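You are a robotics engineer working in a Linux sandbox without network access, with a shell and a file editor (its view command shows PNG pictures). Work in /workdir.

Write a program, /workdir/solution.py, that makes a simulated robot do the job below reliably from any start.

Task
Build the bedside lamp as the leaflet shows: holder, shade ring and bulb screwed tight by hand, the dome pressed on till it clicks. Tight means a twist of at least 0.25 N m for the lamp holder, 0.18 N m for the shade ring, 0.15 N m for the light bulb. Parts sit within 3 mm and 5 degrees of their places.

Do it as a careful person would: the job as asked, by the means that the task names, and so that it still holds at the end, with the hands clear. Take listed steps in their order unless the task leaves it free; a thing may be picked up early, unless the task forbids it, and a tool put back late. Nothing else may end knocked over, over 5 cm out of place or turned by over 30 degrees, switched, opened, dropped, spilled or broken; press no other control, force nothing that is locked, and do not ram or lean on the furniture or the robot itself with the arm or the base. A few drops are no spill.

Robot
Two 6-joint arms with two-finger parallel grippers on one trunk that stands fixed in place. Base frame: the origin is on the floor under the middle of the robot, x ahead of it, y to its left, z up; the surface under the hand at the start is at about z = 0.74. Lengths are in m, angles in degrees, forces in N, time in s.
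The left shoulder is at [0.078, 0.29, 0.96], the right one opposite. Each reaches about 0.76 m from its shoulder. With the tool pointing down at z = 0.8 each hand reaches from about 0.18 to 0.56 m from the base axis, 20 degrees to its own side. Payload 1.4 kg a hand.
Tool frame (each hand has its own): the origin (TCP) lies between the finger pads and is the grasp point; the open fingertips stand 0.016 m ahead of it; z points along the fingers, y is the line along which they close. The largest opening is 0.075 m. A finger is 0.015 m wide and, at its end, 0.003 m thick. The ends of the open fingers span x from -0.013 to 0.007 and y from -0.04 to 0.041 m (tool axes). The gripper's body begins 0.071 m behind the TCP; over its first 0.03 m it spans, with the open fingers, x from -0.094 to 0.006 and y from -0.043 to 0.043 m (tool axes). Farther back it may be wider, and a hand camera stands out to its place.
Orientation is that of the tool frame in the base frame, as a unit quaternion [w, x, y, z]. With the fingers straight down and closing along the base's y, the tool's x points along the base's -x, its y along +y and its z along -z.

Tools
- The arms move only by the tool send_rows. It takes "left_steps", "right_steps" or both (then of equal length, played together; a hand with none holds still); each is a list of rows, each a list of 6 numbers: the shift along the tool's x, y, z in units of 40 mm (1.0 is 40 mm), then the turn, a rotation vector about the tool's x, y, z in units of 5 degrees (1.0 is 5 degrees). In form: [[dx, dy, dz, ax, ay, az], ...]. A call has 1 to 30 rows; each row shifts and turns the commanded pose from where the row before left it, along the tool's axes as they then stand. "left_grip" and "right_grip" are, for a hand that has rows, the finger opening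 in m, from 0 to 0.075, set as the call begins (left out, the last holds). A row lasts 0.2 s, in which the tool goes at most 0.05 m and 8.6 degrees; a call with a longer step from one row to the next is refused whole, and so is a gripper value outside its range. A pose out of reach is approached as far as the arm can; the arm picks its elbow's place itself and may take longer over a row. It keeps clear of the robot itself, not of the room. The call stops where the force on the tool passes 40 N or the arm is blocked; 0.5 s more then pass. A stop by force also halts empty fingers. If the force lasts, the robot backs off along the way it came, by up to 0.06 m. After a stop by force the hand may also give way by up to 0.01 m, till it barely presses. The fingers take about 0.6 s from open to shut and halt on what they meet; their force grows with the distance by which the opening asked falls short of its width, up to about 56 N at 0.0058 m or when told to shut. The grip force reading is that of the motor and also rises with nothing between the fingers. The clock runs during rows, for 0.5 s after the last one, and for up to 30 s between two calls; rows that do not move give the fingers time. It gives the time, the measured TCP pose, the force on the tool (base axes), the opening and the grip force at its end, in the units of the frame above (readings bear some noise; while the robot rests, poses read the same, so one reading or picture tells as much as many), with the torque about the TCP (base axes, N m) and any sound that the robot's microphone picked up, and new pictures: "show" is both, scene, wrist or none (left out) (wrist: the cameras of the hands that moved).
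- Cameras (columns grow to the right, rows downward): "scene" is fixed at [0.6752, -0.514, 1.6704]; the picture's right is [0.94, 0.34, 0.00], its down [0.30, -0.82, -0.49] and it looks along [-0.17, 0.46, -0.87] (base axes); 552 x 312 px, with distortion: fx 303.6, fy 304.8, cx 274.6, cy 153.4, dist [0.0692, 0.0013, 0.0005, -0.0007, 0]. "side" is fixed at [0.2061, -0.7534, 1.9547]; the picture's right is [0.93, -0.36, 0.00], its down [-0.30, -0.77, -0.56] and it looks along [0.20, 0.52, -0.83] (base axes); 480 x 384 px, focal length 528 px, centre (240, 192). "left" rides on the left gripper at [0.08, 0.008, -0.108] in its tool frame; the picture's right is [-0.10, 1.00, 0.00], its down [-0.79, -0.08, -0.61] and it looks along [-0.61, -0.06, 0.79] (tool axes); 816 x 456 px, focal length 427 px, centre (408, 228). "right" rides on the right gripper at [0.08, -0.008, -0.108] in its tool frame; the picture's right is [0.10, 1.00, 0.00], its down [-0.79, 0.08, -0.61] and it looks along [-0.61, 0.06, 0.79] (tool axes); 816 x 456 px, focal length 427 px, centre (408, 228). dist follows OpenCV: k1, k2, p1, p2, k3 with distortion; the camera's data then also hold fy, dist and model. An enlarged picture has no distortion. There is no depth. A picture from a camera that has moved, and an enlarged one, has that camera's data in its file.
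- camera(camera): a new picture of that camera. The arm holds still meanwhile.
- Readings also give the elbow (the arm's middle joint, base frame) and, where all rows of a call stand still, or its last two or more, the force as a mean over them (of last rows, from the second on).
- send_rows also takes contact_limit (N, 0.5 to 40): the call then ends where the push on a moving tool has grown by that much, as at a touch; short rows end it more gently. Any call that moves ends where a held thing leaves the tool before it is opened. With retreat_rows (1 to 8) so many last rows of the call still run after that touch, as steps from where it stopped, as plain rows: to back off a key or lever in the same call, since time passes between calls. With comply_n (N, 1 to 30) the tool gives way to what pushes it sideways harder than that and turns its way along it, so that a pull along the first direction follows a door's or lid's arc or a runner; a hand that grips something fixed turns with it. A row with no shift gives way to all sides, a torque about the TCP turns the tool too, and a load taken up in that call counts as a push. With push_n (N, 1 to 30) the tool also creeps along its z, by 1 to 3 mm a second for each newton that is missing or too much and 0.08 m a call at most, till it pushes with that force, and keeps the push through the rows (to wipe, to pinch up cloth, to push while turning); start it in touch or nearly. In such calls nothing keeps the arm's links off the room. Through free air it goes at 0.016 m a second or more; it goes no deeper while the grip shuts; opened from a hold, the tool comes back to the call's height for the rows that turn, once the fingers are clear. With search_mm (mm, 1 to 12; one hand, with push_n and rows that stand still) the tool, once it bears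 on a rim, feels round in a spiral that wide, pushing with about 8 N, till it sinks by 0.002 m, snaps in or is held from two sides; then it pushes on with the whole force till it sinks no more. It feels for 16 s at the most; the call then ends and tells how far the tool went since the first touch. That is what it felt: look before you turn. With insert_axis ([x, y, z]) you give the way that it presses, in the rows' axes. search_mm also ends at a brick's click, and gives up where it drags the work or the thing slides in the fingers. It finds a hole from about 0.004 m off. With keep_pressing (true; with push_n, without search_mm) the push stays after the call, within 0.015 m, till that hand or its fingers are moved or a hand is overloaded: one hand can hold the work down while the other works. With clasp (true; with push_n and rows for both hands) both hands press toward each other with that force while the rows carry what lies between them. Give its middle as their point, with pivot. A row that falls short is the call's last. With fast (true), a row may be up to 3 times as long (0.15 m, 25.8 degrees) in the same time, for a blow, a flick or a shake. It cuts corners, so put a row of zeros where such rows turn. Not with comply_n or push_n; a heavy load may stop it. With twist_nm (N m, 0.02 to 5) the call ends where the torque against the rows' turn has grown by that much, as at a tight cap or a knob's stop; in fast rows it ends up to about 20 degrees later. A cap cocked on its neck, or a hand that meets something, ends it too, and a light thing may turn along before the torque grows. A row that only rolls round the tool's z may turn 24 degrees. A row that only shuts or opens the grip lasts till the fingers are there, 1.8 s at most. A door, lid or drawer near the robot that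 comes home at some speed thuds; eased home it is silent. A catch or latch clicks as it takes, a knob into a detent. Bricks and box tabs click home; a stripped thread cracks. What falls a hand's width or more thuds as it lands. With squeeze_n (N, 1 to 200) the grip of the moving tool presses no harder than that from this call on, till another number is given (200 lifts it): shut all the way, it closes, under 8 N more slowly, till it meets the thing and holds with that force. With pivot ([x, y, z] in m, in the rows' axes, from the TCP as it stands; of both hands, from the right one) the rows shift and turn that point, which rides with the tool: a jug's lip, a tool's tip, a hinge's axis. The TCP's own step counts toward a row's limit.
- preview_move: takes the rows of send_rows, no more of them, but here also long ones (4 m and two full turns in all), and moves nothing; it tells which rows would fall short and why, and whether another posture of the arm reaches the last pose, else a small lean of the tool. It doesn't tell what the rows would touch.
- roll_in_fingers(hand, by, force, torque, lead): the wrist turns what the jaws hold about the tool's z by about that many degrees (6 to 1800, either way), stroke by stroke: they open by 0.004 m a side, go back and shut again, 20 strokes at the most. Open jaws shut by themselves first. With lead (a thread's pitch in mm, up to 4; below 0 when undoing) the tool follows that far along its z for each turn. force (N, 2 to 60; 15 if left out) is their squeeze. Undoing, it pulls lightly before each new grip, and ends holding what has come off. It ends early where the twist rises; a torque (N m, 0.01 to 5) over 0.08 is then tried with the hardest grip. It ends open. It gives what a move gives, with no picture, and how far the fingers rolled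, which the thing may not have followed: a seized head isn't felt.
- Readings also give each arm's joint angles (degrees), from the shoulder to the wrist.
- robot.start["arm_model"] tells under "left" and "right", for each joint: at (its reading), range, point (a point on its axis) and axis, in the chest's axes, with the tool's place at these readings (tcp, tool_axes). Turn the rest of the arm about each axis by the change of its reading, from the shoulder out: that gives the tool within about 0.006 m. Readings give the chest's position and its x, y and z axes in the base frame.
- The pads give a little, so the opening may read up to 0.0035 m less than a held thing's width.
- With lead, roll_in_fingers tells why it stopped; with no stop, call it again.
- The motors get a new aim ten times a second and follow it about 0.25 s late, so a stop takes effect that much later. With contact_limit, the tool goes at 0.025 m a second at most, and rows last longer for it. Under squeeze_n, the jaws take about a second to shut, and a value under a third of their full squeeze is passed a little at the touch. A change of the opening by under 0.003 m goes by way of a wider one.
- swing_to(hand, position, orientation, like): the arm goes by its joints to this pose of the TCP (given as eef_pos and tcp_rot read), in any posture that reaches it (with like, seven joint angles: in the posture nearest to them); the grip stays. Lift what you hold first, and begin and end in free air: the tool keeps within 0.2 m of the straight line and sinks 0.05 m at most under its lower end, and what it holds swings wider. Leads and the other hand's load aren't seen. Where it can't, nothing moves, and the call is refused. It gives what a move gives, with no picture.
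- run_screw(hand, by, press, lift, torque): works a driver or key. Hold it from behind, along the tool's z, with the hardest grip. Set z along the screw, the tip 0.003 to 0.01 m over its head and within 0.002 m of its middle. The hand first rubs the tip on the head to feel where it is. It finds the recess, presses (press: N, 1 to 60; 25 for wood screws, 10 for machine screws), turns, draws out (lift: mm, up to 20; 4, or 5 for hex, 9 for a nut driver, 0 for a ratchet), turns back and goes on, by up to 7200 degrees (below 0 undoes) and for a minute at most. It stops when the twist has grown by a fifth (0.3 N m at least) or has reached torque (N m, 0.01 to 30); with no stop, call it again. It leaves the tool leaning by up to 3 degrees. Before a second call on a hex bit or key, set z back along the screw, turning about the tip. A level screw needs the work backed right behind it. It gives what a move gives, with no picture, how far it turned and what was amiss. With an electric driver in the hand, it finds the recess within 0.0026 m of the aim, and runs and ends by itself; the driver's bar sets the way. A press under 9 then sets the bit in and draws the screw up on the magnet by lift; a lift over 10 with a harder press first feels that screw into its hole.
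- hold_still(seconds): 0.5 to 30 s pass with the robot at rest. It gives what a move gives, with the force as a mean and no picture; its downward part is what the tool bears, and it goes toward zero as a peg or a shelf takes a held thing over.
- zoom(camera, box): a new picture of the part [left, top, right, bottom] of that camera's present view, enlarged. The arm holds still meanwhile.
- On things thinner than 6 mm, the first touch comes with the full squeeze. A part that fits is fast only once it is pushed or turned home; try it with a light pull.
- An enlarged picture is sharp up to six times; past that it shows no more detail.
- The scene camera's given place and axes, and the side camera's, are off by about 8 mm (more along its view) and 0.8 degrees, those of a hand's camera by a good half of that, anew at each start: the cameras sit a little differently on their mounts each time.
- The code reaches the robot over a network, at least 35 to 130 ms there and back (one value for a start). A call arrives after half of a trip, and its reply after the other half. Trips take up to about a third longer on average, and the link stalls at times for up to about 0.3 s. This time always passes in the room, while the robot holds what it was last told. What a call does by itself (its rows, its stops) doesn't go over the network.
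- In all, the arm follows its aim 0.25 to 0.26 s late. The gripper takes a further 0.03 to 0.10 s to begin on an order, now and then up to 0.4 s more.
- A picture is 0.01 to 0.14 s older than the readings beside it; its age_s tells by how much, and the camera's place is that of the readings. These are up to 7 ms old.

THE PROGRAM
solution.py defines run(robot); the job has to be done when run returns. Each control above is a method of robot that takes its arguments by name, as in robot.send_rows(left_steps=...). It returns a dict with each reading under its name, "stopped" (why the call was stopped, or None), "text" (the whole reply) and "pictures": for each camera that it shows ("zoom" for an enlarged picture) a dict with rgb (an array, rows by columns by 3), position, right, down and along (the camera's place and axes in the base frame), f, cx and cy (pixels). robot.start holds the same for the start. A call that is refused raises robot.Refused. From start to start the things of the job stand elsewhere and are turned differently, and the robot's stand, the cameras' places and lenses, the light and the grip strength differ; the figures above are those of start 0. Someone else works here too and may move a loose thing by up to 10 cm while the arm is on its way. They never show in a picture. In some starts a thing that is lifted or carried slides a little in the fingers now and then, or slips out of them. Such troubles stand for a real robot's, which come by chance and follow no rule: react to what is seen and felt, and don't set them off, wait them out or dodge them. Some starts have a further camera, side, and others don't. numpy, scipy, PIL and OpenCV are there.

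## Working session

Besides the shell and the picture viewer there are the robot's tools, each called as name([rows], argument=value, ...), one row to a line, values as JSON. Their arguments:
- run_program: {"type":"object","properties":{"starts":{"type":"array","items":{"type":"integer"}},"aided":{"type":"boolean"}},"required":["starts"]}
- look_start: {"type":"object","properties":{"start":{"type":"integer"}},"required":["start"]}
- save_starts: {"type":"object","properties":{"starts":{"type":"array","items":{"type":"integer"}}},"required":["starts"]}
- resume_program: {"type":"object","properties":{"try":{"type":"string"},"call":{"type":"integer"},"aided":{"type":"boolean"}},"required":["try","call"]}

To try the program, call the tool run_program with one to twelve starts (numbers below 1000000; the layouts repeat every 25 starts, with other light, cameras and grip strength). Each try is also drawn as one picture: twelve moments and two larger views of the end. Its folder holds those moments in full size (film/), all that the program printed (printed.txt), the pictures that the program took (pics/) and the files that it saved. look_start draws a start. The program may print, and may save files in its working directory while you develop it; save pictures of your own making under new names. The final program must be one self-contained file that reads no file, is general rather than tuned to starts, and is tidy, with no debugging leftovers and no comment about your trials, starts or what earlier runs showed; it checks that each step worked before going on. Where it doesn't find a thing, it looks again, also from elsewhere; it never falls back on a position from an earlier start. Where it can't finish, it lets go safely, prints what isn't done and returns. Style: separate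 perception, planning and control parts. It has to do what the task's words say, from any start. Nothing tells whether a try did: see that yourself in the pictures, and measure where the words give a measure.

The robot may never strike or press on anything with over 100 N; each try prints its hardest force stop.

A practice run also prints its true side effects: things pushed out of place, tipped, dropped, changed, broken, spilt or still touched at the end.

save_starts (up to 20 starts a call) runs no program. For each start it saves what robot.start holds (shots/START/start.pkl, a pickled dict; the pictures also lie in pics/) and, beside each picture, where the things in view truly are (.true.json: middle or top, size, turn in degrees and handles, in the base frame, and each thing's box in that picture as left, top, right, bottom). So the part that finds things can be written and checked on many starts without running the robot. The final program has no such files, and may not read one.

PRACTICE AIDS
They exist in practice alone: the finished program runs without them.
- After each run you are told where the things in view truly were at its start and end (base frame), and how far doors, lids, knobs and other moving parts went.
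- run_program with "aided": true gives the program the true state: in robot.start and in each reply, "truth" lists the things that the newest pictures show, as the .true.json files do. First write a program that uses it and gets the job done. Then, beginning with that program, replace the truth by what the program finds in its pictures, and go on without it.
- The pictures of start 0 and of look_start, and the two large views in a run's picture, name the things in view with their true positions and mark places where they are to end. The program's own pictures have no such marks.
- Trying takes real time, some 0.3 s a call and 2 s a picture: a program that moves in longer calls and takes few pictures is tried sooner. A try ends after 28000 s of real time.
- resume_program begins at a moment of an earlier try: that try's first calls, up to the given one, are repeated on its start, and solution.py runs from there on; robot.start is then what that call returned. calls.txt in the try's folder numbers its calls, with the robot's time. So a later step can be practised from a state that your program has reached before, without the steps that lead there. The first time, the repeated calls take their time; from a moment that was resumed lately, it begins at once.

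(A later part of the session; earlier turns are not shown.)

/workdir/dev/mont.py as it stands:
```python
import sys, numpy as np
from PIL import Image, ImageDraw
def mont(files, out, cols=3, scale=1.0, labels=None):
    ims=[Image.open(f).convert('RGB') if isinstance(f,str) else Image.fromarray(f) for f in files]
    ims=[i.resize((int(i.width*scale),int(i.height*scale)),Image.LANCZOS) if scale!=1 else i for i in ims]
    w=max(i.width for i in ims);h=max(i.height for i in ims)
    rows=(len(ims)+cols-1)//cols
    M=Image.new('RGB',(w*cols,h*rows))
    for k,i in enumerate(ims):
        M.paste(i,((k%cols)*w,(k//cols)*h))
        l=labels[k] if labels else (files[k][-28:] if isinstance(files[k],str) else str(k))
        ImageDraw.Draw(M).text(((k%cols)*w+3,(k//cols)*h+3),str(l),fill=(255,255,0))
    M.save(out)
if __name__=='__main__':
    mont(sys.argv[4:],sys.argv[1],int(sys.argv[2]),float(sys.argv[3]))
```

```bash
cd /workdir; for d in runs/040_start* runs/041_start*; do echo "== $d"; grep -E "^(DRAG|  dragged)" $d/log.txt | awk '/^DRAG/{print; n=0; next} {n++; if(n<=7) print substr($0,1,125)}' ; done 2>/dev/null | grep -v "^$" | head -130
```

```text
== runs/040_start0
DRAG left [633.6 132.4 740. ] [443.6 -27.6 740. ] 16
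  dragged [-1. 16.  0.] 0.74 [ 1.  -1.3] [ 1.3  0.2  0.2 -1.3 -0.7 -0.2] t 132.8 F [-7.7, 6.2, 1.2] M [-0.49, -0.17, -0.12] g
  dragged [-1.7 30.9  0. ] 3.43 [ 1.2 -3.8] [ 3.1  1.3 -0.6 -3.7 -3.4  0.9] t 135.5 F [-9.2, 10.5, 4.5] M [-0.39, -0.07, -0.0
  dragged [11.7 12.1  0. ] 2.89 [-2.3 -2.5] [ 3.5  0.9  0.1 -2.8 -6.2  2. ] t 138.8 F [-5.1, 12.1, 2.9] M [-0.15, 0.33, -0.16
  dragged [ 3.1 -8.4  0. ] 0.68 [-1.6  0.4] [ 2.9  0.8  0.1 -0.8 -6.2  2.1] t 141.6 F [6.8, 5.5, 0.2] M [0.04, 0.03, -0.12] g
  dragged [ 4.6 -1.6  0. ] 0.8 [-1.4  0.4] [ 2.9  0.7 -0.2  0.8 -6.2  2. ] t 143.5 F [-1.6, 9.2, 2.3] M [0.02, -0.07, -0.1] g
  dragged [ 6.8 -2.3  0. ] 0.72 [-1.4  0.4] [ 2.9  0.1  0.5  1.8 -6.6  1.4] t 145.4 F [9.3, 2.9, -0.4] M [-0.08, -0.2, 0.03] 
  dragged [ 6.2 -7.   0. ] 0.73 [-2.1  0.9] [ 2.6 -0.1  0.3  4.6 -6.4  1.7] t 147.8 F [11.1, 0.5, -1.3] M [0.2, -0.1, 0.01] g
DRAG right [456.3  -7.7 740. ] [436.3 -37.7 740. ] 3
  dragged [6.9 9.6 0. ] 1.21 [-1.5 -1.6] [-0.2 -1.   0.4  2.4  0.2 -0.2] t 199.1 F [6.0, 6.3, -4.2] M [-0.2, 0.21, -0.08] gap
  dragged [-4.1  4.4  0. ] -0.26 [-0.1 -0.4] [-0.6 -0.8 -0.1  2.9  1.1  0.9] t 201.4 F [4.4, 7.4, -6.7] M [-0.05, -0.35, 0.08
  dragged [-3.6  4.2  0. ] -0.01 [ 0.4 -0.2] [-0.9 -0.8 -0.1  2.6  1.9  1.4] t 203.0 F [-3.1, 1.9, -0.1] M [-0.02, -0.45, 0.2
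== runs/040_start1
DRAG left [588.5 -76.5 740. ] [388.5 153.5 740. ] 27
  dragged [ -1.9 -18.2   0. ] -0.73 [-1.7  1.8] [-1.2 -0.8 -0.1  2.5  1.   0.3] t 125.5 F [7.4, -7.8, -2.2] M [0.38, 0.07, 0.
  dragged [-15.6 -27.2   0. ] 0.79 [0.7 2.2] [-3.  -0.8 -0.2  3.2  4.5  0.7] t 128.3 F [0.8, -8.9, -3.4] M [0.09, -0.44, -0.1
  dragged [-0.9 -1.5  0. ] 0.07 [0.8 0.8] [-2.8 -0.9  0.3  2.5  5.8  0.7] t 131.4 F [5.0, -10.1, -2.7] M [0.16, -0.21, -0.22]
  dragged [2.4 1.3 0. ] -0.59 [ 0.3 -0. ] [-2.7 -1.3  1.2  1.7  5.3  0.1] t 133.5 F [6.8, -9.1, -2.9] M [0.21, 0.2, -0.06] ga
  dragged [2.5 6.  0. ] -0.63 [0.1 0.1] [-2.3 -1.2  0.9  1.9  4.4 -0.6] t 135.0 F [5.7, -9.6, -2.8] M [0.28, 0.2, 0.02] gap 0
  dragged [1.1 3.3 0. ] -0.54 [-0.1  0.2] [-2.1 -1.   0.3  2.4  3.9 -0.9] t 136.1 F [5.5, -7.7, -3.6] M [0.02, -0.03, 0.07] g
  dragged [-2.5 -2.8  0. ] -0.27 [-0.   0.2] [-2.2 -0.8 -0.1  2.5  4.2 -0.4] t 137.9 F [4.5, -8.9, -3.5] M [0.08, -0.18, -0.0
DRAG right [392.3 150.2 740. ] [372.3 110.2 740. ] 4
  dragged [0.1 8.4 0. ] -0.73 [-0.5 -1.5] [-0.3 -0.2  0.4  0.6  0.1  0.1] t 297.2 F [3.6, 5.5, -1.0] M [-0.16, 0.08, 0.01] ga
  dragged [ 7.9 13.4  0. ] -0.46 [-1.7 -3.2] [-0.3 -1.2  0.6  4.9  0.5  0. ] t 299.4 F [6.3, 9.6, -5.3] M [-0.01, 0.04, -0.04
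  dragged [-1.3 -1.3  0. ] -0.34 [ 0.5 -0. ] [-0.2 -1.1  0.4  4.7  0.6 -0.2] t 302.1 F [4.9, 9.1, -6.3] M [0.16, 0.07, -0.11]
  dragged [-1.4 -0.5  0. ] 0.3 [ 0.5 -0.1] [-0.2 -1.   0.4  4.4  0.7 -0.5] t 303.4 F [-1.3, -1.9, -2.9] M [0.27, 0.03, -0.03]
== runs/040_start2
DRAG right [594.5 -12.3 740. ] [394.5  -2.3 740. ] 12
  dragged [17.  -0.8  0. ] 0.02 [-3. -1.] [ 0.6 -1.   0.5  3.3 -0.9 -0.4] t 131.7 F [10.0, 3.6, -2.6] M [0.07, 0.34, 0.02] ga
  dragged [10.  -7.9  0. ] -0.04 [-1.1 -0.2] [ 1.5 -1.2  0.7  4.2 -1.7 -0.9] t 134.3 F [9.6, 1.1, -3.4] M [0.45, 0.04, -0.06]
  dragged [ 1.4 -3.6  0. ] 0.72 [-0.4  0.6] [ 1.6 -1.   0.4  4.2 -2.2 -0.8] t 136.6 F [8.9, 0.4, -3.4] M [0.36, 0.01, -0.19] 
  dragged [ 0.2 -1.4  0. ] 0.63 [0.1 0.2] [ 1.6 -0.9  0.5  3.7 -2.3 -0.9] t 138.8 F [10.0, 0.7, -2.3] M [0.08, 0.29, -0.08] g
  dragged [ 2.8 -0.1  0. ] 0.77 [-0.7  0.6] [ 1.5 -0.9  0.8  3.7 -3.1 -0.5] t 140.5 F [9.9, 0.2, -3.3] M [0.23, 0.18, -0.1] g
  dragged [0.7 3.6 0. ] 0.87 [-0.7 -0.4] [ 1.3 -0.9  0.6  4.5 -2.9 -0.3] t 142.4 F [10.2, 0.2, -3.5] M [-0.11, 0.24, 0.02] ga
  dragged [1.4 1.8 0. ] 0.13 [-0.3 -0.3] [ 1.3 -0.9  0.6  4.7 -2.3 -0.1] t 144.2 F [9.6, 1.6, -3.3] M [0.01, 0.2, -0.02] gap 
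== runs/040_start3
DRAG right [ 538.7 -120.1  740. ] [468.7 -90.1 740. ] 6
  dragged [ 8.  -9.6  0. ] 0.22 [-0.6  0.2] [ 0.9 -0.5  0.2  0.3 -0.8 -0.4] t 137.2 F [6.9, -1.8, -2.0] M [0.34, 0.4, 0.08] g
  dragged [12.5 -9.6  0. ] 2.93 [-3.   1.8] [ 1.3 -0.5  0.1  2.5 -3.5 -0.1] t 139.4 F [8.5, -2.3, -3.3] M [0.16, 0.21, 0.03] 
  dragged [ 4.4 -7.8  0. ] 1.38 [-0.6  0.5] [ 1.9 -0.4  0.1  2.5 -4.5 -0.4] t 142.1 F [7.8, -3.0, -3.6] M [0.29, -0.13, -0.21
  dragged [0.5 4.3 0. ] 0.85 [-0.2 -0.2] [ 1.6 -0.5  0.3  2.5 -4.3 -0.4] t 143.9 F [8.8, -0.5, -3.8] M [-0.05, 0.29, -0.09] g
  dragged [-0.  7.  0.] 0.76 [-0.6 -0.2] [ 1.  -0.5  0.4  3.  -3.6  0.2] t 145.6 F [8.6, -0.3, -3.8] M [0.09, 0.25, 0.01] gap
  dragged [-0.7  6.8  0. ] 0.37 [-0.5 -0.1] [ 0.3 -0.6  0.4  3.4 -2.8  0.7] t 147.0 F [7.5, 3.6, -5.3] M [-0.1, -0.12, 0.1] g
DRAG left [469.4 -87.  740. ] [439.4 -67.  740. ] 3
  dragged [ 9.2 -8.8  0. ] -0.39 [-1.9  1.8] [ 0.  -0.5  1.1  4.9  0.3 -0.1] t 271.8 F [7.1, -7.6, -3.2] M [0.12, -0.03, 0.04
  dragged [8.7 2.1 0. ] 0.18 [-1.6  0.4] [ 0.4 -0.6  0.7  6.7 -0.6 -0.1] t 274.3 F [8.2, -6.3, -4.9] M [-0.14, 0.07, 0.02] ga
  dragged [4.4 5.5 0. ] 0.48 [-0.5 -0.7] [ 0.8 -0.5  0.7  6.5 -1.5 -0.2] t 275.7 F [5.8, -3.3, -4.8] M [-0.13, 0.02, 0.01] ga
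== runs/041_start10
DRAG right [ 515.1 -118.5  740. ] [425.1 -68.5 740. ] 6
  dragged [ 7.2 -9.4  0. ] 0.08 [-0.   0.1] [ 1.1 -0.5  0.6  0.  -0.5 -0.3] t 130.9 F [5.6, -0.8, -1.1] M [0.37, 0.34, 0.12] 
  dragged [ 17.1 -17.8   0. ] 3.78 [-3.6  2.5] [ 2.2 -0.5  0.4  2.5 -4.6 -0.1] t 133.2 F [8.9, -3.0, -2.2] M [0.27, 0.06, -0.
  dragged [-3.5  2.   0. ] 0.7 [ 0.1 -0. ] [ 1.8 -0.2  0.   2.5 -4.7 -0.6] t 136.9 F [6.8, -2.9, -3.0] M [0.31, -0.15, -0.18]
  dragged [-0.3  2.7  0. ] 0.67 [-0.1 -0.2] [ 1.7 -0.1  0.   2.5 -3.9 -0.1] t 138.9 F [8.6, -1.3, -2.3] M [0.14, 0.21, -0.03]
  dragged [2.6 1.5 0. ] 0.73 [-0.4 -0.3] [ 1.7 -0.3  0.2  2.7 -3.2  0.2] t 140.8 F [7.4, -1.8, -2.6] M [0.31, 0.15, 0.02] gap
  dragged [-0.9  0.8  0. ] 0.68 [-0.2 -0.3] [ 1.5 -0.1  0.   2.8 -3.4 -0.6] t 142.2 F [7.3, -0.8, -3.6] M [0.43, -0.11, -0.09
== runs/041_start11
DRAG left [696.4  -7.8 740. ] [586.4 -37.8 740. ] 9
  dragged [10.9 -0.8  0. ] 1.13 [-2.7  0.9] [ 0.2 -1.3  1.1  2.5 -0.5 -0.1] t 132.0 F [12.3, -4.6, -3.6] M [0.05, 0.08, -0.07
  dragged [ 9.  17.1  0. ] 0.63 [-0.8  0.2] [ 1.3 -1.  -0.   3.9 -2.1 -0.8] t 134.2 F [12.7, -3.1, -2.8] M [-0.2, 0.06, 0.01]
  dragged [11.1 22.1  0. ] 1.73 [-0.3 -0.9] [ 2.9 -0.9  0.1  3.3 -3.7 -0.8] t 136.7 F [11.8, 0.2, -2.4] M [-0.29, -0.05, 0.12
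  dragged [3.7 7.  0. ] 2.26 [-0.6 -1.2] [ 3.  -0.7  0.2  2.8 -5.1 -0.3] t 139.0 F [10.3, 2.8, -2.0] M [-0.19, 0.03, 0.04] ga
  dragged [ 0.6 -0.   0. ] 1.52 [-0.2 -0.5] [ 2.9 -0.7  0.6  2.2 -5.1  0.2] t 141.3 F [11.6, 0.4, -1.8] M [-0.04, 0.21, -0.07
  dragged [-2.6 -5.5  0. ] 1.38 [-0.4 -0.5] [ 2.5 -0.6  0.7  2.1 -4.7  0.9] t 142.8 F [10.7, -0.1, -1.5] M [0.02, 0.24, -0.1]
  dragged [-2.3 -7.   0. ] 1.3 [-0.6 -0.1] [ 2.  -0.6  0.6  2.5 -3.8  1.5] t 144.1 F [10.0, -0.9, -3.7] M [0.13, 0.12, -0.17]
DRAG left [583.3 -43.5 740. ] [333.3  86.5 740. ] 37
DRAG left [581.7 -41.1 740. ] [321.7  68.9 740. ] 37
  dragged [-9.5 -2.5  0. ] -0.14 [ 1.1 -0.6] [-0.3  0.6 -0.5 -1.4  0.2  0.5] t 501.9 F [-9.0, 4.7, 3.5] M [0.19, -0.34, 0.07]
  dragged [-14.7  -7.8   0. ] 0.08 [ 2.1 -0.1] [-1.1  1.1 -0.6 -3.5  1.4  0.5] t 503.8 F [-13.0, 3.2, 4.8] M [0.47, -0.43, 0.
  dragged [-16.9 -17.7   0. ] -2.71 [2.3 2. ] [-2.   0.8 -0.7 -3.5  4.8 -0.1] t 506.6 F [-10.8, 0.9, 4.0] M [0.18, -0.33, 0.0
  dragged [-19.4 -27.3   0. ] -2.57 [2.1 2.1] [-4.   0.3 -0.6 -3.4  7.4 -1.3] t 509.7 F [-11.9, -3.0, 1.3] M [0.1, -0.08, -0.
  dragged [-2.1 -4.9  0. ] -4.18 [0.8 0.8] [-4.4  0.  -0.8 -2.3  7.1 -2.9] t 513.0 F [-12.7, -6.0, 1.5] M [0.01, -0.02, 0.17]
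  dragged [6.4 8.3 0. ] -3.51 [-0.2  0.6] [-3.4 -0.6 -0.6 -1.4  7.3 -2.8] t 514.9 F [4.4, -10.2, -1.7] M [-0.11, 0.12, 0.08] 
  dragged [6.6 0.9 0. ] -3.43 [-1.4 -0.1] [-3.2 -1.3 -0.3  0.1  6.5 -2.5] t 516.4 F [5.7, -9.0, -4.0] M [-0.18, 0.06, 0.06] g
== runs/041_start13
DRAG right [586.5 -49.3 740. ] [496.5 -99.3 740. ] 9
DRAG right [636.8  -6.2 740. ] [486.8 -96.2 740. ] 14
  dragged [ 5.8 11.4  0. ] -0.69 [-2.3 -1.3] [-0.4 -0.9  0.7  2.7  0.1  0.1] t 230.5 F [10.0, 6.7, -2.9] M [-0.24, 0.2, -0.04
  dragged [-0.4  6.7  0. ] -0.58 [-0.9 -0.4] [-0.8 -1.   0.4  4.   0.2  0.4] t 232.7 F [8.5, 7.3, -4.8] M [-0.12, -0.12, 0.05
  dragged [-4.7  7.   0. ] 0.03 [ 0.2 -0.2] [-1.3 -0.9  0.2  3.9  1.1  0.8] t 234.5 F [6.2, 6.4, -3.8] M [-0.3, -0.35, 0.07] 
  dragged [-4.   9.2  0. ] 0.49 [ 0.4 -0.5] [-1.9 -0.9  0.6  3.3  1.9  0.8] t 236.3 F [6.1, 7.9, -3.7] M [-0.29, -0.18, 0.16]
  dragged [-5.6  6.9  0. ] 0.67 [ 0.8 -0.6] [-2.3 -0.7  0.6  2.6  3.   0.8] t 238.3 F [4.2, 8.8, -3.0] M [-0.3, -0.16, 0.1] g
  dragged [-0.3  0.1  0. ] 0.84 [ 0.2 -0.9] [-2.1 -0.6  0.3  2.7  3.8  0.6] t 239.9 F [4.5, 8.6, -2.6] M [-0.31, 0.03, 0.06] 
  dragged [ 3.3 -5.2  0. ] 0.12 [-0.2 -0.1] [-1.6 -0.6  0.3  2.8  3.4  0.3] t 241.4 F [6.8, 8.2, -3.3] M [-0.23, 0.22, 0.02] 
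DRAG right [494.8 -97.4 740. ] [444.8 -67.4 740. ] 6
  dragged [-1.  -6.9  0. ] 1.22 [0.8 1.1] [ 0.7  1.2 -0.  -1.1  0.1 -0.4] t 439.9 F [-7.6, -7.0, 6.0] M [0.63, -0.47, 0.13] g
  dragged [ -1.1 -14.9   0. ] 2.06 [0.5 2.2] [ 1.3  1.9 -0.3 -3.  -1.8 -0.4] t 441.8 F [-9.9, -11.8, 10.7] M [0.66, -0.17, 0.
  dragged [ 17.7 -22.3   0. ] 1.6 [-2.3  3.1] [ 3.2  1.5  0.3 -2.5 -5.3  0.8] t 444.2 F [3.3, -8.4, 5.4] M [0.39, 0.37, 0.12]
  dragged [10.7  5.8  0. ] 0.06 [-3.2 -0.5] [ 2.7  0.6  0.3  1.3 -7.1  0.3] t 446.8 F [7.9, -5.3, 0.1] M [0.25, 0.16, -0.05] 
  dragged [ 1.4 12.8  0. ] 0.02 [-1.4 -1. ] [ 1.7  0.   0.4  3.5 -6.4  1.1] t 449.2 F [9.7, -0.1, -3.9] M [-0.27, -0.18, -0.0
  dragged [-6.1 11.2  0. ] 0.09 [ 0.3 -0.7] [ 0.5 -0.   0.4  3.6 -4.8  1.7] t 450.8 F [5.5, 3.8, -4.0] M [-0.46, -0.42, 0.04]
== runs/041_start17
DRAG left [468.6  31.8 740. ] [438.6  31.8 740. ] 4
  dragged [10.3 -2.   0. ] 1.26 [-1.5  0.8] [ 0.3 -0.7  0.4  2.1 -0.1 -0.1] t 130.8 F [6.8, -3.8, -3.9] M [0.09, 0.35, -0.04]
  dragged [8.1 2.9 0. ] 0.58 [-1.1  0.5] [ 0.7 -0.9  0.4  3.3 -1.1 -1.1] t 132.8 F [8.0, -1.0, -4.2] M [-0.42, 0.07, 0.04] ga
  dragged [7.9 5.9 0. ] 1.52 [-0.9 -0.2] [ 1.6 -0.9  0.5  3.6 -1.7 -0.9] t 134.7 F [8.5, -1.0, -5.4] M [-0.44, -0.03, 0.21] g
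  dragged [5.5 5.2 0. ] 2.16 [-1.  -0.9] [ 1.8 -0.8  0.7  3.4 -3.  -0.8] t 136.1 F [8.9, 0.7, -5.0] M [-0.41, -0.11, 0.1] gap
== runs/041_start18
DRAG left [463.9 165.9 740. ] [403.9  85.9 740. ] 7
  dragged [6.7 9.7 0. ] 1.0 [-0.6 -0.7] [ 1.  -0.4  0.1  0.6 -1.4 -0.5] t 149.8 F [6.5, 1.3, -3.2] M [-0.35, 0.23, -0.03] gap
  dragged [ 8.1 15.5  0. ] 4.03 [-1.9 -3.3] [ 1.6  0.   0.1  0.6 -5.   0.3] t 152.2 F [6.7, 3.3, -2.0] M [-0.21, 0.09, 0.0] g
  dragged [ 0.7 -1.2  0. ] 0.52 [-0.4  0.2] [ 1.6  0.   0.1  0.9 -4.6  0.7] t 154.7 F [4.7, 3.4, -0.8] M [-0.1, -0.2, 0.09] g
  dragged [ 9.2 14.3  0. ] 2.63 [-1.2 -2.2] [ 2.9  0.1  0.3  0.7 -6.4  1.8] t 156.7 F [2.0, 9.8, 6.0] M [-0.46, 0.24, -0.18] 
  dragged [-4.2 -9.   0. ] 0.69 [-0.2  0.3] [ 1.7  0.1  0.3  0.9 -6.   1.8] t 159.1 F [7.6, 4.7, -1.4] M [0.19, -0.02, -0.03]
  dragged [ 0.  -2.5  0. ] 0.75 [-0.3  0.4] [ 1.6  0.2  0.2  1.3 -5.2  2. ] t 160.6 F [7.1, 2.3, -3.2] M [0.18, -0.01, -0.03]
  dragged [-0.1 -2.6  0. ] 0.44 [-0.1  0.3] [ 1.4  0.2  0.2  1.5 -4.6  2.1] t 161.8 F [-0.9, 4.6, 1.7] M [0.2, -0.34, -0.12] 
== runs/041_start19
DRAG right [561.  -92.7 740. ] [ 481.  -102.7  740. ] 6
  dragged [11.7  7.3  0. ] -0.61 [-3.1 -1.1] [-0.4 -1.1  0.3  3.7  0.4  0.5] t 134.1 F [8.9, 4.6, -5.0] M [-0.22, 0.08, 0.0] 
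  dragged [1.4 2.3 0. ] -0.05 [-0.5 -0.1] [-0.5 -1.1  0.3  4.1  0.4  0.6] t 136.7 F [6.4, 4.7, -5.1] M [-0.26, -0.29, 0.2] ga
  dragged [ 3.5 -1.2  0. ] 0.0 [-0.4 -0.1] [-0.3 -1.2  0.5  4.2  0.2  0.5] t 138.3 F [9.7, 3.7, -5.2] M [-0.08, 0.13, 0.09] g
  dragged [ 3.3 -4.9  0. ] 0.03 [-0.4  0. ] [ 0.1 -1.2  0.4  4.4 -0.3  0. ] t 140.0 F [8.7, 2.6, -5.7] M [-0.02, 0.17, 0.02] 
  dragged [  7.  -17.5   0. ] 1.48 [-0.7  1.3] [ 1.4 -0.9  0.3  4.1 -2.4 -0.9] t 142.0 F [8.6, -1.4, -5.2] M [0.24, 0.12, -0.
  dragged [  7.  -13.6   0. ] 2.7 [-1.2  2. ] [ 2.3 -0.6  0.3  4.2 -4.6 -0.3] t 143.8 F [1.4, -7.3, -0.6] M [0.33, -0.03, -0.
DRAG left [ 492.7 -120.6  740. ] [ 462.7 -110.6  740. ] 3
  dragged [ 20.  -14.1   0. ] 0.3 [-4.5  3.9] [ 0.1  0.5  0.9  6.4 -0.4 -0.5] t 315.9 F [8.0, -5.6, 0.0] M [0.01, 0.16, -0.04
  dragged [12.4  0.6  0. ] -0.21 [-1.6  1.1] [ 0.7  0.   1.   8.5 -1.  -0.9] t 318.3 F [10.4, -7.3, -2.4] M [-0.28, 0.06, -0.
  dragged [3.6 7.5 0. ] 0.28 [ 0.1 -0.9] [ 1.2  0.1  1.   7.6 -1.3 -0.7] t 319.9 F [10.5, -4.1, -1.1] M [-0.47, 0.15, 0.07] g
DRAG left [ 468.4 -101.9  740. ] [368.4 -91.9 740. ] 9
  dragged [10.1  9.1  0. ] 0.12 [-0.  -0.1] [ 1.1  1.5  0.4 -1.5  0.1  0. ] t 342.9 F [0.6, 2.5, 3.5] M [-0.63, 0.03, -0.18] 
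  dragged [19.5  7.8  0. ] 0.39 [-2.9 -0.3] [ 2.   0.9  0.6  0.6 -2.5  0. ] t 344.7 F [7.6, 1.2, 3.5] M [-0.22, 0.53, -0.17] 
  dragged [26.9  3.2  0. ] 2.64 [-4.4  1.3] [ 3.4  0.2  0.6  5.1 -4.9  0.1] t 347.4 F [11.0, 0.5, -1.4] M [-0.2, 0.17, 0.01] 
  dragged [2.6 4.3 0. ] 2.88 [-1.2 -1.2] [ 3.3  0.6  0.5  4.7 -6.8  0.1] t 350.2 F [10.8, 0.3, -0.9] M [-0.36, 0.08, 0.18] ga
  dragged [11.   4.3  0. ] 3.17 [-1.8 -0.6] [ 3.8  0.5  0.9  4.8 -8.3  0.5] t 351.8 F [12.2, 1.2, -0.2] M [-0.09, 0.14, 0.08]
  dragged [ -8.7 -12.1   0. ] 1.17 [-0.1  0.5] [ 2.5  0.3  1.4  4.8 -7.2  1.2] t 354.0 F [10.5, -2.0, 0.5] M [0.14, 0.18, 0.0
  dragged [ -0.3 -10.4   0. ] 0.4 [-0.8  1.7] [ 1.9  0.   1.3  7.  -5.4  2.3] t 355.7 F [8.4, -5.9, -1.7] M [0.39, -0.28, -0.
== runs/041_start24
DRAG right [ 419.5 -108.2  740. ] [399.5 -88.2 740. ] 3
  dragged [ 6.1 -9.7  0. ] 1.13 [-0.7  0.7] [ 1.  -0.3 -0.2  0.2 -1.4 -0.2] t 133.0 F [5.8, -1.5, -2.0] M [0.23, 0.29, 0.06] 
  dragged [ 8.3 -9.8  0. ] 3.32 [-2.  2.] [ 1.4  0.1 -0.2  0.3 -4.3  0.1] t 135.3 F [7.3, -2.8, -2.5] M [0.19, 0.13, -0.05] g
```

```bash
cd /workdir; cut -c1-330 runs/041_start17/log.txt | head -75
```

```text
scene ['ring', 'spacer', 'stand', 'holder', 'bulb', 'cover', 'collar', 'sleeve', 'collar', 'dome', 'foot', 'bead'] missing ['shade']
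  CREEP right [-0.1 -0.1  0.   0.2  0.  -0.1 -0.1]
credit [('ring', np.float64(0.94)), ('spacer', np.float64(0.85)), ('stand', np.float64(0.9)), ('holder', np.float64(0.82)), ('bulb', np.float64(0.78)), ('cover', np.float64(1.0)), ('collar', np.float64(0.84)), ('sleeve', np.float64(0.85)), ('collar', np.float64(0.8)), ('dome', np.float64(0.77)), ('foot', np.float64(0.93)), ('bea
STOCK missing [] ring[-0.4  7.9  0. ] spacer[-1.9  4.   0. ] stand[1.1 9.9 0. ] holder[-0.9  6.7  0. ] bulb[1.9 8.4 0. ] cover[-5.   3.7  0. ] collar[-5.1  8.7  0. ] sleeve[-9.4  4.5  0. ] collar[-9.5  3.   0. ] dome[-0.6 13.6  0. ] bead[-4.   1.7  0. ] shade[-0.7 11.6  0. ] foot[-3.4  6.8  0. ]
DRAG left [468.6  31.8 740. ] [438.6  31.8 740. ] 4
  CREEP right [-0.3 -0.2  0.   0.4 -0.1  0.   0.1]
REACH foot left cost 0.0 q [ 35.2  26.  106.3   6.2  89.4  -0.7] t 120.4
  refit foot [ 1.3 -2.9 -0.3] 0.81 170
  refit foot [0.4 1.  0.5] 0.91 157
  at [ 0.4 -0.6  0.1] t 126.8 F [0.6, 0.0, 1.3] M [0.03, 0.05, 0.06] gap 0.0311 
  dragged [10.3 -2.   0. ] 1.26 [-1.5  0.8] [ 0.3 -0.7  0.4  2.1 -0.1 -0.1] t 130.8 F [6.8, -3.8, -3.9] M [0.09, 0.35, -0.04] gap 0.0091  foot [471.  26. 740.] tilt 1 yaw -53.0
  dragged [8.1 2.9 0. ] 0.58 [-1.1  0.5] [ 0.7 -0.9  0.4  3.3 -1.1 -1.1] t 132.8 F [8.0, -1.0, -4.2] M [-0.42, 0.07, 0.04] gap 0.0091  foot [460.  33. 740.] tilt 0 yaw -50.0
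  dragged [7.9 5.9 0. ] 1.52 [-0.9 -0.2] [ 1.6 -0.9  0.5  3.6 -1.7 -0.9] t 134.7 F [8.5, -1.0, -5.4] M [-0.44, -0.03, 0.21] gap 0.0091  foot [450.  37. 740.] tilt 1 yaw -42.0
  dragged [5.5 5.2 0. ] 2.16 [-1.  -0.9] [ 1.8 -0.8  0.7  3.4 -3.  -0.8] t 136.1 F [8.9, 0.7, -5.0] M [-0.41, -0.11, 0.1] gap 0.0091  foot [448.  37. 740.] tilt 1 yaw -41.0
  lamp [ 5.1  4.  -0.4] 0.78 173
  foot [449.2  41.  740. ] foot [448.  38. 740.] tilt 0 yaw -41.0
REACH cover right cost 0.0 q [ 54.8  29.3 116.6  -4.2  79.7  -7.2] t 159.5
  refit cover [ 0.3  0.6 -0.5] 0.91 258
  refit cover [-0.2 -0.2 -0.2] 0.97 297
  at [0.5 0.6 1.3] t 171.2 F [-0.3, -2.6, 2.6] M [0.09, 0.01, 0.0] gap 0.0479 
  up [ 0.1  0.2 34.6] strain [ 0.1 -0.4 -0.3 -0.9 -0.1 -0. ] t 178.3 F [0.3, 0.4, -2.5] M [-0.09, 0.03, 0.04] gap 0.0252 
  inhand [-0.8  0.1  0.4] [ 0.3  0.1 -0.3] sup 0.96 264 gap 25.2
MATE cover [39.8 29.1 94.4 15.9 91.   3.8]
  inhand [ 0. -0.  0.] [ 0.  0. -0.] sup 0.96 263 gap 25.2
    view own [-1.2  1.  27.7] sup 0.96 263 0.0 0 tilt [-0.   0.3] => [-1.2  1.  27.7] +- [3. 3. 3.] true [ 2.  -2.  27.5]
    view obs [-3.9 -0.3 27.7] sup 0.88 203 0.84 104 tilt [ 0.1 -0. ] => [-2.9 -0.7 27.6] +- [2.  0.9 0.4] true [ 2.  -3.  25.5]
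    view obs [ 2.5 -1.  26.2] sup 0.91 166 0.83 76 tilt [0.1 0.6] => [ 1.8 -2.7 26.5] +- [0.3 0.3 0.2] true [ 2.  -3.  24.5]
  settled 1.29 t 200.9 F [1.0, 0.3, 0.4] M [-0.08, 0.04, 0.01] gap 0.0252 
  inhand [-0. -0.  0.] [ 0. -0. -0.] sup 0.93 266 gap 25.2
    view own [-0.2  0.7  3.7] sup 0.93 266 0.0 0 tilt [0.4 0. ] => [-0.2  0.7  3.7] +- [0.7 0.7 0.6] true [0.  2.  5.5]
    view obs [0.  1.1 3.4] sup 0.86 195 0.88 52 tilt [0.3 0.1] => [-0.1  0.8  3.6] +- [0.3 0.6 0.5] true [0.  2.  5.5]
  CREEP right [ 0.   0.   0.   0.2 -0.1  0.   0. ]
    view obs [-0.3  1.1  2. ] sup 0.9 207 0.94 93 tilt [ 0.2 -0.3] => [-0.1  1.   2.7] +- [0.2 0.2 0.4] true [-1.   2.   3.5]
  sunk [-1.5 -0.1 -4.6] t 213.1 F [-0.4, -0.4, 0.8] M [-0.05, 0.07, -0.01] gap 0.0252 
  inhand [-0.  0.  0.] [ 0. -0. -0.] sup 0.96 265 gap 25.2
    view own [-1.5 -0.1 -4.6] sup 0.96 265 0.0 0 tilt [1.1 0.5] => [-1.5 -0.1 -4.6] +- [0.3 0.4 0.4] true [-2.   2.  -3.5]
    view obs [-0.8  1.3 -4.5] sup 0.87 199 0.94 89 tilt [ 0.8 -0.1] => [-1.1  0.8 -4.5] +- [0.3 0.2 0.3] true [-2.   2.  -3.5]
  down [19.7 16.5 35.3] t 216.5 F [-1.9, -0.1, 6.7] M [-0.1, 0.11, 0.01] gap 0.0253  cover [463.  53. 862.] tilt 2 yaw -77.0
  TEXT 222.1 stopped in row 22 (right hand): the arm was blocked; the commanded pose is now the measured onestopped in row 22 (right hand): the arm was blocked; the commanded pose is now the measured one
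TROUBLE cover the cover sticks t 209.7 222.1 ['build:2108', 'perform:2069', 'lower:1964']
  lamp [ 0.7  2.6 -0.1] 0.34 197
  lamp [3.2 1.6 0.1] 0.3 173
  lamp [ 1.5 -0.2  0.2] 0.4 294
  lamp [ 2.9 -2.2  0.1] 0.34 110
  lamp [0.6 5.9 0. ] 0.37 288
  lamp [ 1.   3.4 -0.1] 0.3 300
  lamp [-4.2  0.7 -0.3] 0.54 307
  lamp [ 2.2 -3.4 -0.1] 0.48 244
  lamp [-4.1  2.2  0.1] 0.52 297
  lamp [-3.3  2.3 -0.2] 0.55 298
  lamp [ 5.3 -5.6 -0.1] 0.52 115
  lamp [ 5.4 -3.   0. ] 0.5 117
  height cover None 0.0 0
  height cover None 0.5 10
  height cover None 0.61 75
  height cover None 0.39 70
  height cover None 0.5 80
  height cover None 0.31 70
  height cover None 0.87 70
  height cover None 1.0 18
  height cover None 0.74 77
  height cover None 0.86 69
  height cover None 0.0 0
  height cover None 0.0 0
  CREEP right [-0.2  0.   0.   0.   0.   0.   0. ]
  height cover None 0.74 50
  CREEP left [ 0.1  0.1  0.   0.1 -0.2  0.   0. ]
  height cover None 0.93 29
  CREEP right [ 0.1  0.1  0.  -0.2  0.   0.  -0.1]
credit [('ring', np.float64(0.94)), ('spacer', np.float64(0.85)), ('stand', np.float64(0.88)), ('holder', np.float64(0.79)), ('bulb', np.float64(0.83)), ('collar', np.float64(0.76)), ('sleeve', np.float64(0.84)), ('collar', np.float64(0.79)), ('dome', np.float64(0.77)), ('bead', np.float64(0.81)), ('shade', np.float64(0.62))]
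STOCK missing ['cover'] ring[-0.9  6.5  0. ] spacer[-1.9  3.4  0. ] stand[0.2 8.3 0. ] holder[-1.   5.6  0. ] bulb[0.9 6.8 0. ] collar[-4.7  6.9  0. ] sleeve[-8.4  3.6  0. ] collar[-8.1  2.3  0. ] dome[-1.5 11.4  0. ] bead[-3.7  1.9  0. ] shade[-0.7 11.6  0. ] foot[-26.1  18.4   0. ]
TROUBLE cover no cover is found that a hand can take t 340.4 349.4 ['build:2108', 'perform:2057', 'pick:1766']
  CREEP right [-0.2 -0.2  0.   0.3  0.   0.1  0.1]
  lamp [-1.8 -0.5  0.1] 0.68 142
  lamp [ 2.  -0.4  0.2] 0.8 133
```

```bash
cd /workdir; cut -c1-250 runs/041_start17/log.txt | sed -n 76,200p | grep -E "height|TROUBLE|STOCK|SEAT|REACH|refit|sunk|down" | head -70; echo; cat runs/04[01]_start*/log.txt | grep "^  down" | sed 's/\[ */[/; s/  */ /g' | awk '{gsub(/[\[\]]/," "); printf "%d\n", $4}' | sort -n | uniq -c
```

```text
  height cover None 0.0 0
  height cover None 0.0 0
  height cover None 0.58 77
  height cover None 0.48 67
  height cover None 0.4 80
  height cover None 0.32 68
  height cover None 0.9 69
  height cover None 1.0 19
  height cover None 0.74 86
  height cover (array([-0.2, -0.1, -0.2]), np.float64(0.56), 217) 0.86 70
  height cover None 0.0 0
  height cover None 0.0 0
  height cover None 0.53 30
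  height cover None 0.86 28
STOCK missing ['cover'] ring[-0.9  6.5  0. ] spacer[-1.9  3.4  0. ] stand[0.2 8.3 0. ] holder[-1.   5.6  0. ] bulb[0.9 6.8 0. ] collar[-4.7  6.9  0. ] sleeve[-8.4  3.6  0. ] collar[-8.1  2.3  0. ] dome[-1.5 11.4  0. ] bead[-3.7  1.9  0. ] shade[-0.7 
REACH collar left cost 0.0 q [24.8 48.9 77.  18.  89.3 -1. ] t 497.8
  refit collar [ 2.4 -2.1 -2.7] 0.9 166
  refit collar [ 0.6 -0.4  0. ] 0.88 172
  sunk [ 1.2 -0.2  6.5] t 572.2 F [-2.9, 2.3, 3.6] M [0.03, 0.01, 0.0] gap 0.0286 stops so far: 1
  sunk [ 3.7 -2.8  6.6] t 659.0 F [-3.5, 2.3, 15.5] M [0.12, 0.16, -0.02] gap 0.0284 stops so far: 1
  sunk [10.4 -8.6 -5. ] t 713.0 F [-1.4, 0.5, 13.1] M [0.1, 0.07, 0.0] gap 0.029 stops so far: 1

      1 -6
      7 -4
      6 -3
      6 -2
     22 -1
    126 0
     44 1
     14 2
      9 3
      4 4
      4 5
      1 6
      1 7
      1 8
      2 15
      1 35
```

```bash
cd /workdir; ls runs/041_start17 | head -80; ls runs/041_start17/film
```

```text
calls.txt
film
film.png
job1.pkl
job2.pkl
job3.pkl
job4.pkl
job5.pkl
job6.pkl
job7.pkl
log.txt
pics
printed.txt
solution.py
v001_scene.jpg
v001_scene.pkl
v002_stock.jpg
v002_stock.pkl
v003_stock.jpg
v003_stock.pkl
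v004_stock.jpg
v004_stock.pkl
v005_stock.jpg
v005_stock.pkl
v006_stock.jpg
v006_stock.pkl
v007_stock.jpg
v007_stock.pkl
v008_stock.jpg
v008_stock.pkl
v009_stock.jpg
v009_stock.pkl
v010_stock.jpg
v010_stock.pkl
v011_stock.jpg
v011_stock.pkl
v012_stock.jpg
v012_stock.pkl
v013_stock.jpg
v013_stock.pkl
v014_foot_near.jpg
v014_foot_near.pkl
v015_foot_near.jpg
v015_foot_near.pkl
v016_cover_near.jpg
v016_cover_near.pkl
v017_cover_near.jpg
v017_cover_near.pkl
v018_cover_own.jpg
v018_cover_own.pkl
v019_cover_obs.jpg
v019_cover_obs.pkl
v020_cover_obs.jpg
v020_cover_obs.pkl
v021_cover_own.jpg
v021_cover_own.pkl
v022_cover_obs.jpg
v022_cover_obs.pkl
v023_cover_obs.jpg
v023_cover_obs.pkl
v024_cover_own.jpg
v024_cover_own.pkl
v025_cover_obs.jpg
v025_cover_obs.pkl
v026_cover_seat.jpg
v026_cover_seat.pkl
v027_cover_seat.jpg
v027_cover_seat.pkl
v028_cover_seat.jpg
v028_cover_seat.pkl
v029_cover_seat.jpg
v029_cover_seat.pkl
v030_cover_seat.jpg
v030_cover_seat.pkl
v031_cover_seat.jpg
v031_cover_seat.pkl
v032_cover_seat.jpg
v032_cover_seat.pkl
v033_cover_seat.jpg
v033_cover_seat.pkl
00_0s.png
01_52s.png
02_126s.png
03_168s.png
04_229s.png
05_347s.png
06_496s.png
07_696s.png
08_893s.png
09_1119s.png
10_1315s.png
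11_1478s.png
```

```bash
cd /workdir; rm -f view/a.png; python dev/mont.py view/a.png 2 0.9 runs/041_start17/film/04_229s.png runs/041_start17/film/05_347s.png runs/041_start17/v025_cover_obs.jpg runs/041_start17/v032_cover_seat.jpg; grep -B8 -A3 -E "^  down \[.* 1[45]\.[0-9]\]" runs/04[01]_start*/log.txt | cut -c1-240 | grep -E "down|sunk|MATE"
```

```text
runs/040_start1/log.txt-  sunk [-0.9 -0.8 -1.6] t 1224.1 F [-0.8, -1.3, 3.1] M [0.0, -0.02, -0.01] gap 0.0501 
runs/040_start1/log.txt:  down [-1.1 -0.2 15.6] t 1227.3 F [1.9, 1.8, 4.4] M [-0.02, -0.01, -0.04] gap 0.0501  ring [373. 112. 910.] tilt 1 yaw 65.0
runs/041_start4/log.txt-  sunk [ 0.5  2.2 -2.3] t 1272.4 F [-4.4, -4.3, 3.7] M [-0.13, 0.0, -0.02] gap 0.0501 
runs/041_start4/log.txt:  down [ 1.7  2.  15.8] t 1276.0 F [2.3, 1.5, 7.3] M [-0.2, 0.2, -0.02] gap 0.0501  ring [446.  91. 913.] tilt 1 yaw 7.0
```

View /workdir/view/a.png

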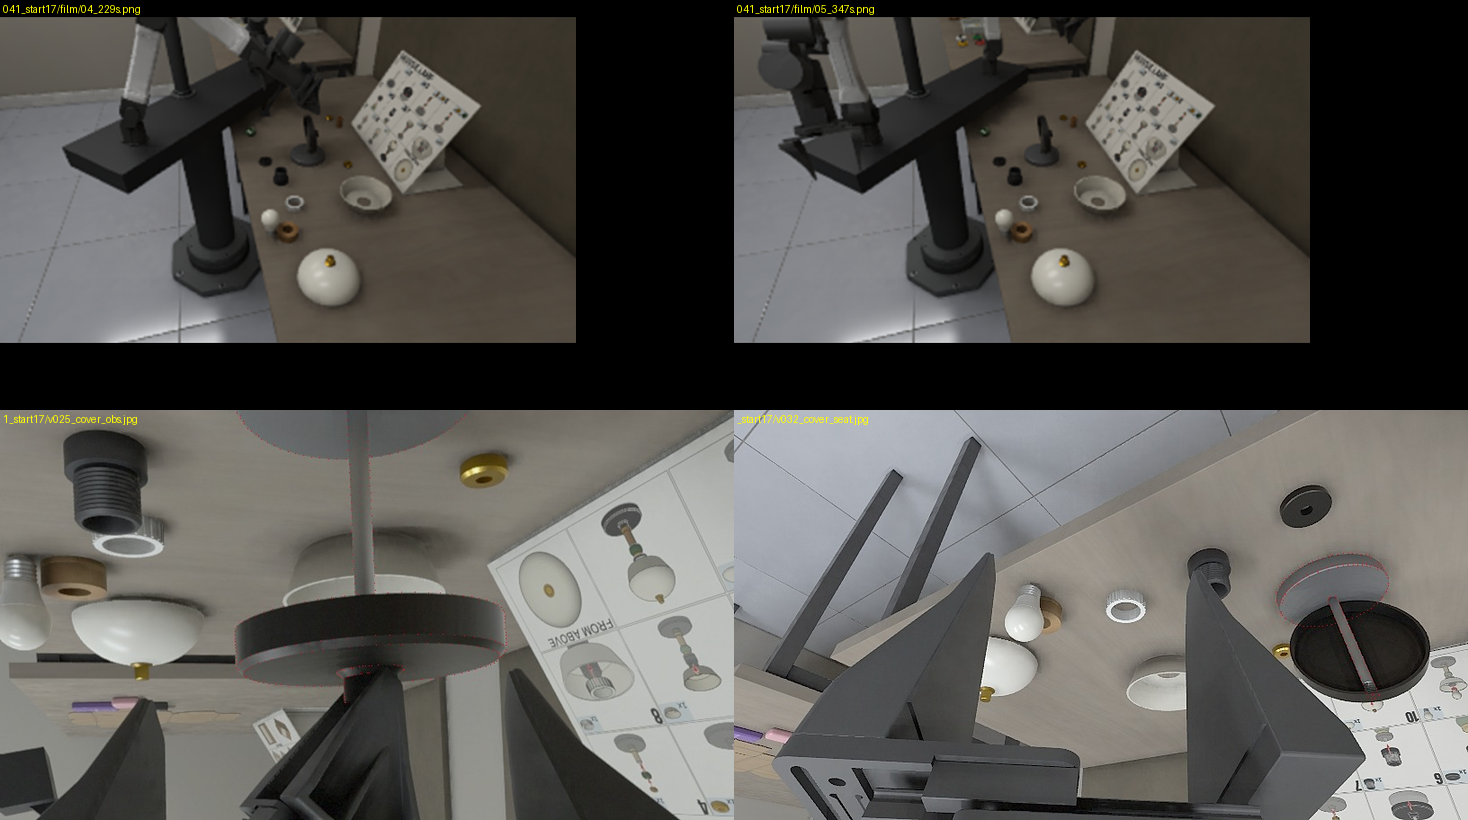

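```bash
cd /workdir; n=$(grep -n "SEAT bulb" runs/041_start4/log.txt | cut -d: -f1); sed -n "$n,\$p" runs/041_start4/log.txt | grep -v "^  lamp\|CREEP" | cut -c1-420 | head -40; ls runs/041_start4/*dome*; grep -E "height" runs/041_start4/log.txt | head -20 | cut -c1-150
```

```text
SEAT bulb -0.7 t 1866.8 foot [446.  89. 740.] tilt 0 yaw -70.0; bulb [446.  89. 892.] tilt 0 yaw -168.0
REACH dome right cost 0.0 q [-21.7  14.9 122.5   0.5  90.3  -3.9] t 1873.0
  refit dome [-8.2 -4.1 -2.3] 0.06 207
TROUBLE dome the dome is not where it was t 1866.8 1873.0 ['build:2108', 'perform:2057', 'pick:1763', 'lift:1776', 'reach_for:1733', 'refit:1664']
credit [('stand', np.float64(0.96)), ('dome', np.float64(0.06))]
STOCK missing [] stand[-12.3   8.4   0. ] dome[-16.4 -67.8   0. ] foot[-239.1  141.9    0. ] cover[ 7.9 -0.1  2. ] collar[-67.1 128.9  36. ] sleeve[ -88.1 -122.1   47. ] bead[-192.1  -27.1   87. ] collar[-67.1 128.9 111. ] spacer[-95.1 304.9 122. ] holder[ 43.9 306.9 132. ] shade[-245.1  458.9  148. ] ring[-78.1 416.9 151. ] bulb[ 86.9 423.9 152. ]
REACH dome right cost 0.0 q [-30.7  19.  114.4   2.8  90.2  -4. ] t 1980.0
  refit dome [ 4.1 -4.7  2. ] 0.11 198
TROUBLE dome the dome is not where it was t 1958.1 1980.0 ['build:2108', 'perform:2057', 'pick:1763', 'lift:1776', 'reach_for:1733', 'refit:1664']
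credit [('stand', np.float64(0.95)), ('dome', 0)]
STOCK missing [] stand[-12.3   8.4   0. ] dome[-51.5 -70.6   0. ] foot[-239.2  141.1    0. ] cover[ 7.8 -0.9  2. ] collar[-67.2 128.1  36. ] sleeve[ -88.2 -122.9   47. ] bead[-192.2  -27.9   87. ] collar[-67.2 128.1 111. ] spacer[-95.2 304.1 122. ] holder[ 43.8 306.1 132. ] shade[-245.2  458.1  148. ] ring[-78.2 416.1 151. ] bulb[ 86.8 423.1 152. ]
REACH dome right cost 0.0 q [-33.2  13.8 121.9   0.7  90.3  -3.8] t 2079.8
  refit dome [ 0.7 -2.6  1.2] 0.12 199
TROUBLE dome the dome is not where it was t 2058.5 2079.8 ['build:2108', 'perform:2057', 'pick:1763', 'lift:1776', 'reach_for:1733', 'refit:1664']
credit [('stand', np.float64(0.94)), ('dome', 0)]
STOCK missing [] stand[-12.3   8.4   0. ] dome[-17.1 -63.5   0. ] foot[-238.7  141.7    0. ] cover[ 8.3 -0.3  2. ] collar[-66.7 128.7  36. ] sleeve[ -87.7 -122.3   47. ] bead[-191.7  -27.3   87. ] collar[-66.7 128.7 111. ] spacer[-94.7 304.7 122. ] holder[ 44.3 306.7 132. ] shade[-244.7  458.7  148. ] ring[-77.7 416.7 151. ] bulb[ 87.3 423.7 152. ]
REACH dome right cost 0.0 q [-30.3  18.6 115.1   2.5  90.3  -4.1] t 2179.5
  refit dome [-6.6  5.  -2.5] 0.11 209
TROUBLE dome the dome is not where it was t 2158.5 2179.5 ['build:2108', 'perform:2057', 'pick:1763', 'lift:1776', 'reach_for:1733', 'refit:1664']
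credit [('stand', np.float64(0.95)), ('dome', 0)]
STOCK missing [] stand[-12.3   8.4   0. ] dome[-17. -69.   0.] foot[-239.1  141.6    0. ] cover[ 7.9 -0.4  2. ] collar[-67.1 128.6  36. ] sleeve[ -88.1 -122.4   47. ] bead[-192.1  -27.4   87. ] collar[-67.1 128.6 111. ] spacer[-95.1 304.6 122. ] holder[ 43.9 306.6 132. ] shade[-245.1  458.6  148. ] ring[-78.1 416.6 151. ] bulb[ 86.9 423.6 152. ]
REACH dome right cost 0.0 q [-30.8  19.3 114.6   3.   90.1  -4.1] t 2273.2
  refit dome [ 2.4 -6.   2.2] 0.14 213
TROUBLE dome the dome is not where it was t 2256.5 2273.2 ['build:2108', 'perform:2057', 'pick:1763', 'lift:1776', 'reach_for:1733', 'refit:1664']
real 2550.21 cpu 226.11 {'send_rows': array([ 966. , 1830.9]), 'zoom': array([92. , 52.9]), 'camera': array([281. , 203.4])}
runs/041_start4/v170_dome_near.jpg
runs/041_start4/v170_dome_near.pkl
runs/041_start4/v183_dome_near.jpg
runs/041_start4/v183_dome_near.pkl
runs/041_start4/v196_dome_near.jpg
runs/041_start4/v196_dome_near.pkl
runs/041_start4/v209_dome_near.jpg
runs/041_start4/v209_dome_near.pkl
runs/041_start4/v222_dome_near.jpg
runs/041_start4/v222_dome_near.pkl
  height cover (array([-0.8, -0.1, -0.6]), np.float64(0.88), 199) 0.95 60
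  height collar None 0.35 249
  height collar None 0.29 298
  height collar (array([-0.1, -0.1,  0. ]), np.float64(0.83), 64) 0.93 257
  height collar (array([-0.3, -0.2, -0. ]), np.float64(0.84), 88) 0.88 276
  height collar (array([-0.1, -0.2, -0.1]), np.float64(0.81), 73) 0.87 251
  height collar None 0.94 48
  height collar None 0.86 149
  height collar (array([-0.2, -0.2, -0.1]), np.float64(0.82), 62) 0.9 204
  height collar (array([-0.1,  0.1,  0.1]), np.float64(0.89), 36) 0.9 120
  height collar (array([-0.1,  0.1, -0.1]), np.float64(0.94), 33) 0.94 104
  height collar (array([-0.3,  0.2, -0.2]), np.float64(0.89), 98) 0.87 201
  height collar (array([-0. ,  0.1, -0.1]), np.float64(0.89), 64) 0.93 260
  height collar (array([-0.1,  0. , -0.1]), np.float64(0.9), 78) 0.9 226
  height collar (array([-0.2,  0.1, -0.1]), np.float64(0.95), 40) 0.95 129
  height collar (array([ 0. , -0.4, -0.2]), np.float64(0.86), 162) 0.82 308
  height collar (array([-0.5,  0.6, -0.2]), np.float64(0.95), 142) 0.8 306
  height sleeve (array([-0.5,  0.8, -0.1]), np.float64(0.84), 146) 0.82 313
  height bead (array([ 0.3,  0.2, -0. ]), np.float64(0.79), 101) 0.74 241
  height collar (array([ 0.1, -0.3, -0.9]), np.float64(0.87), 142) 0.78 138
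```

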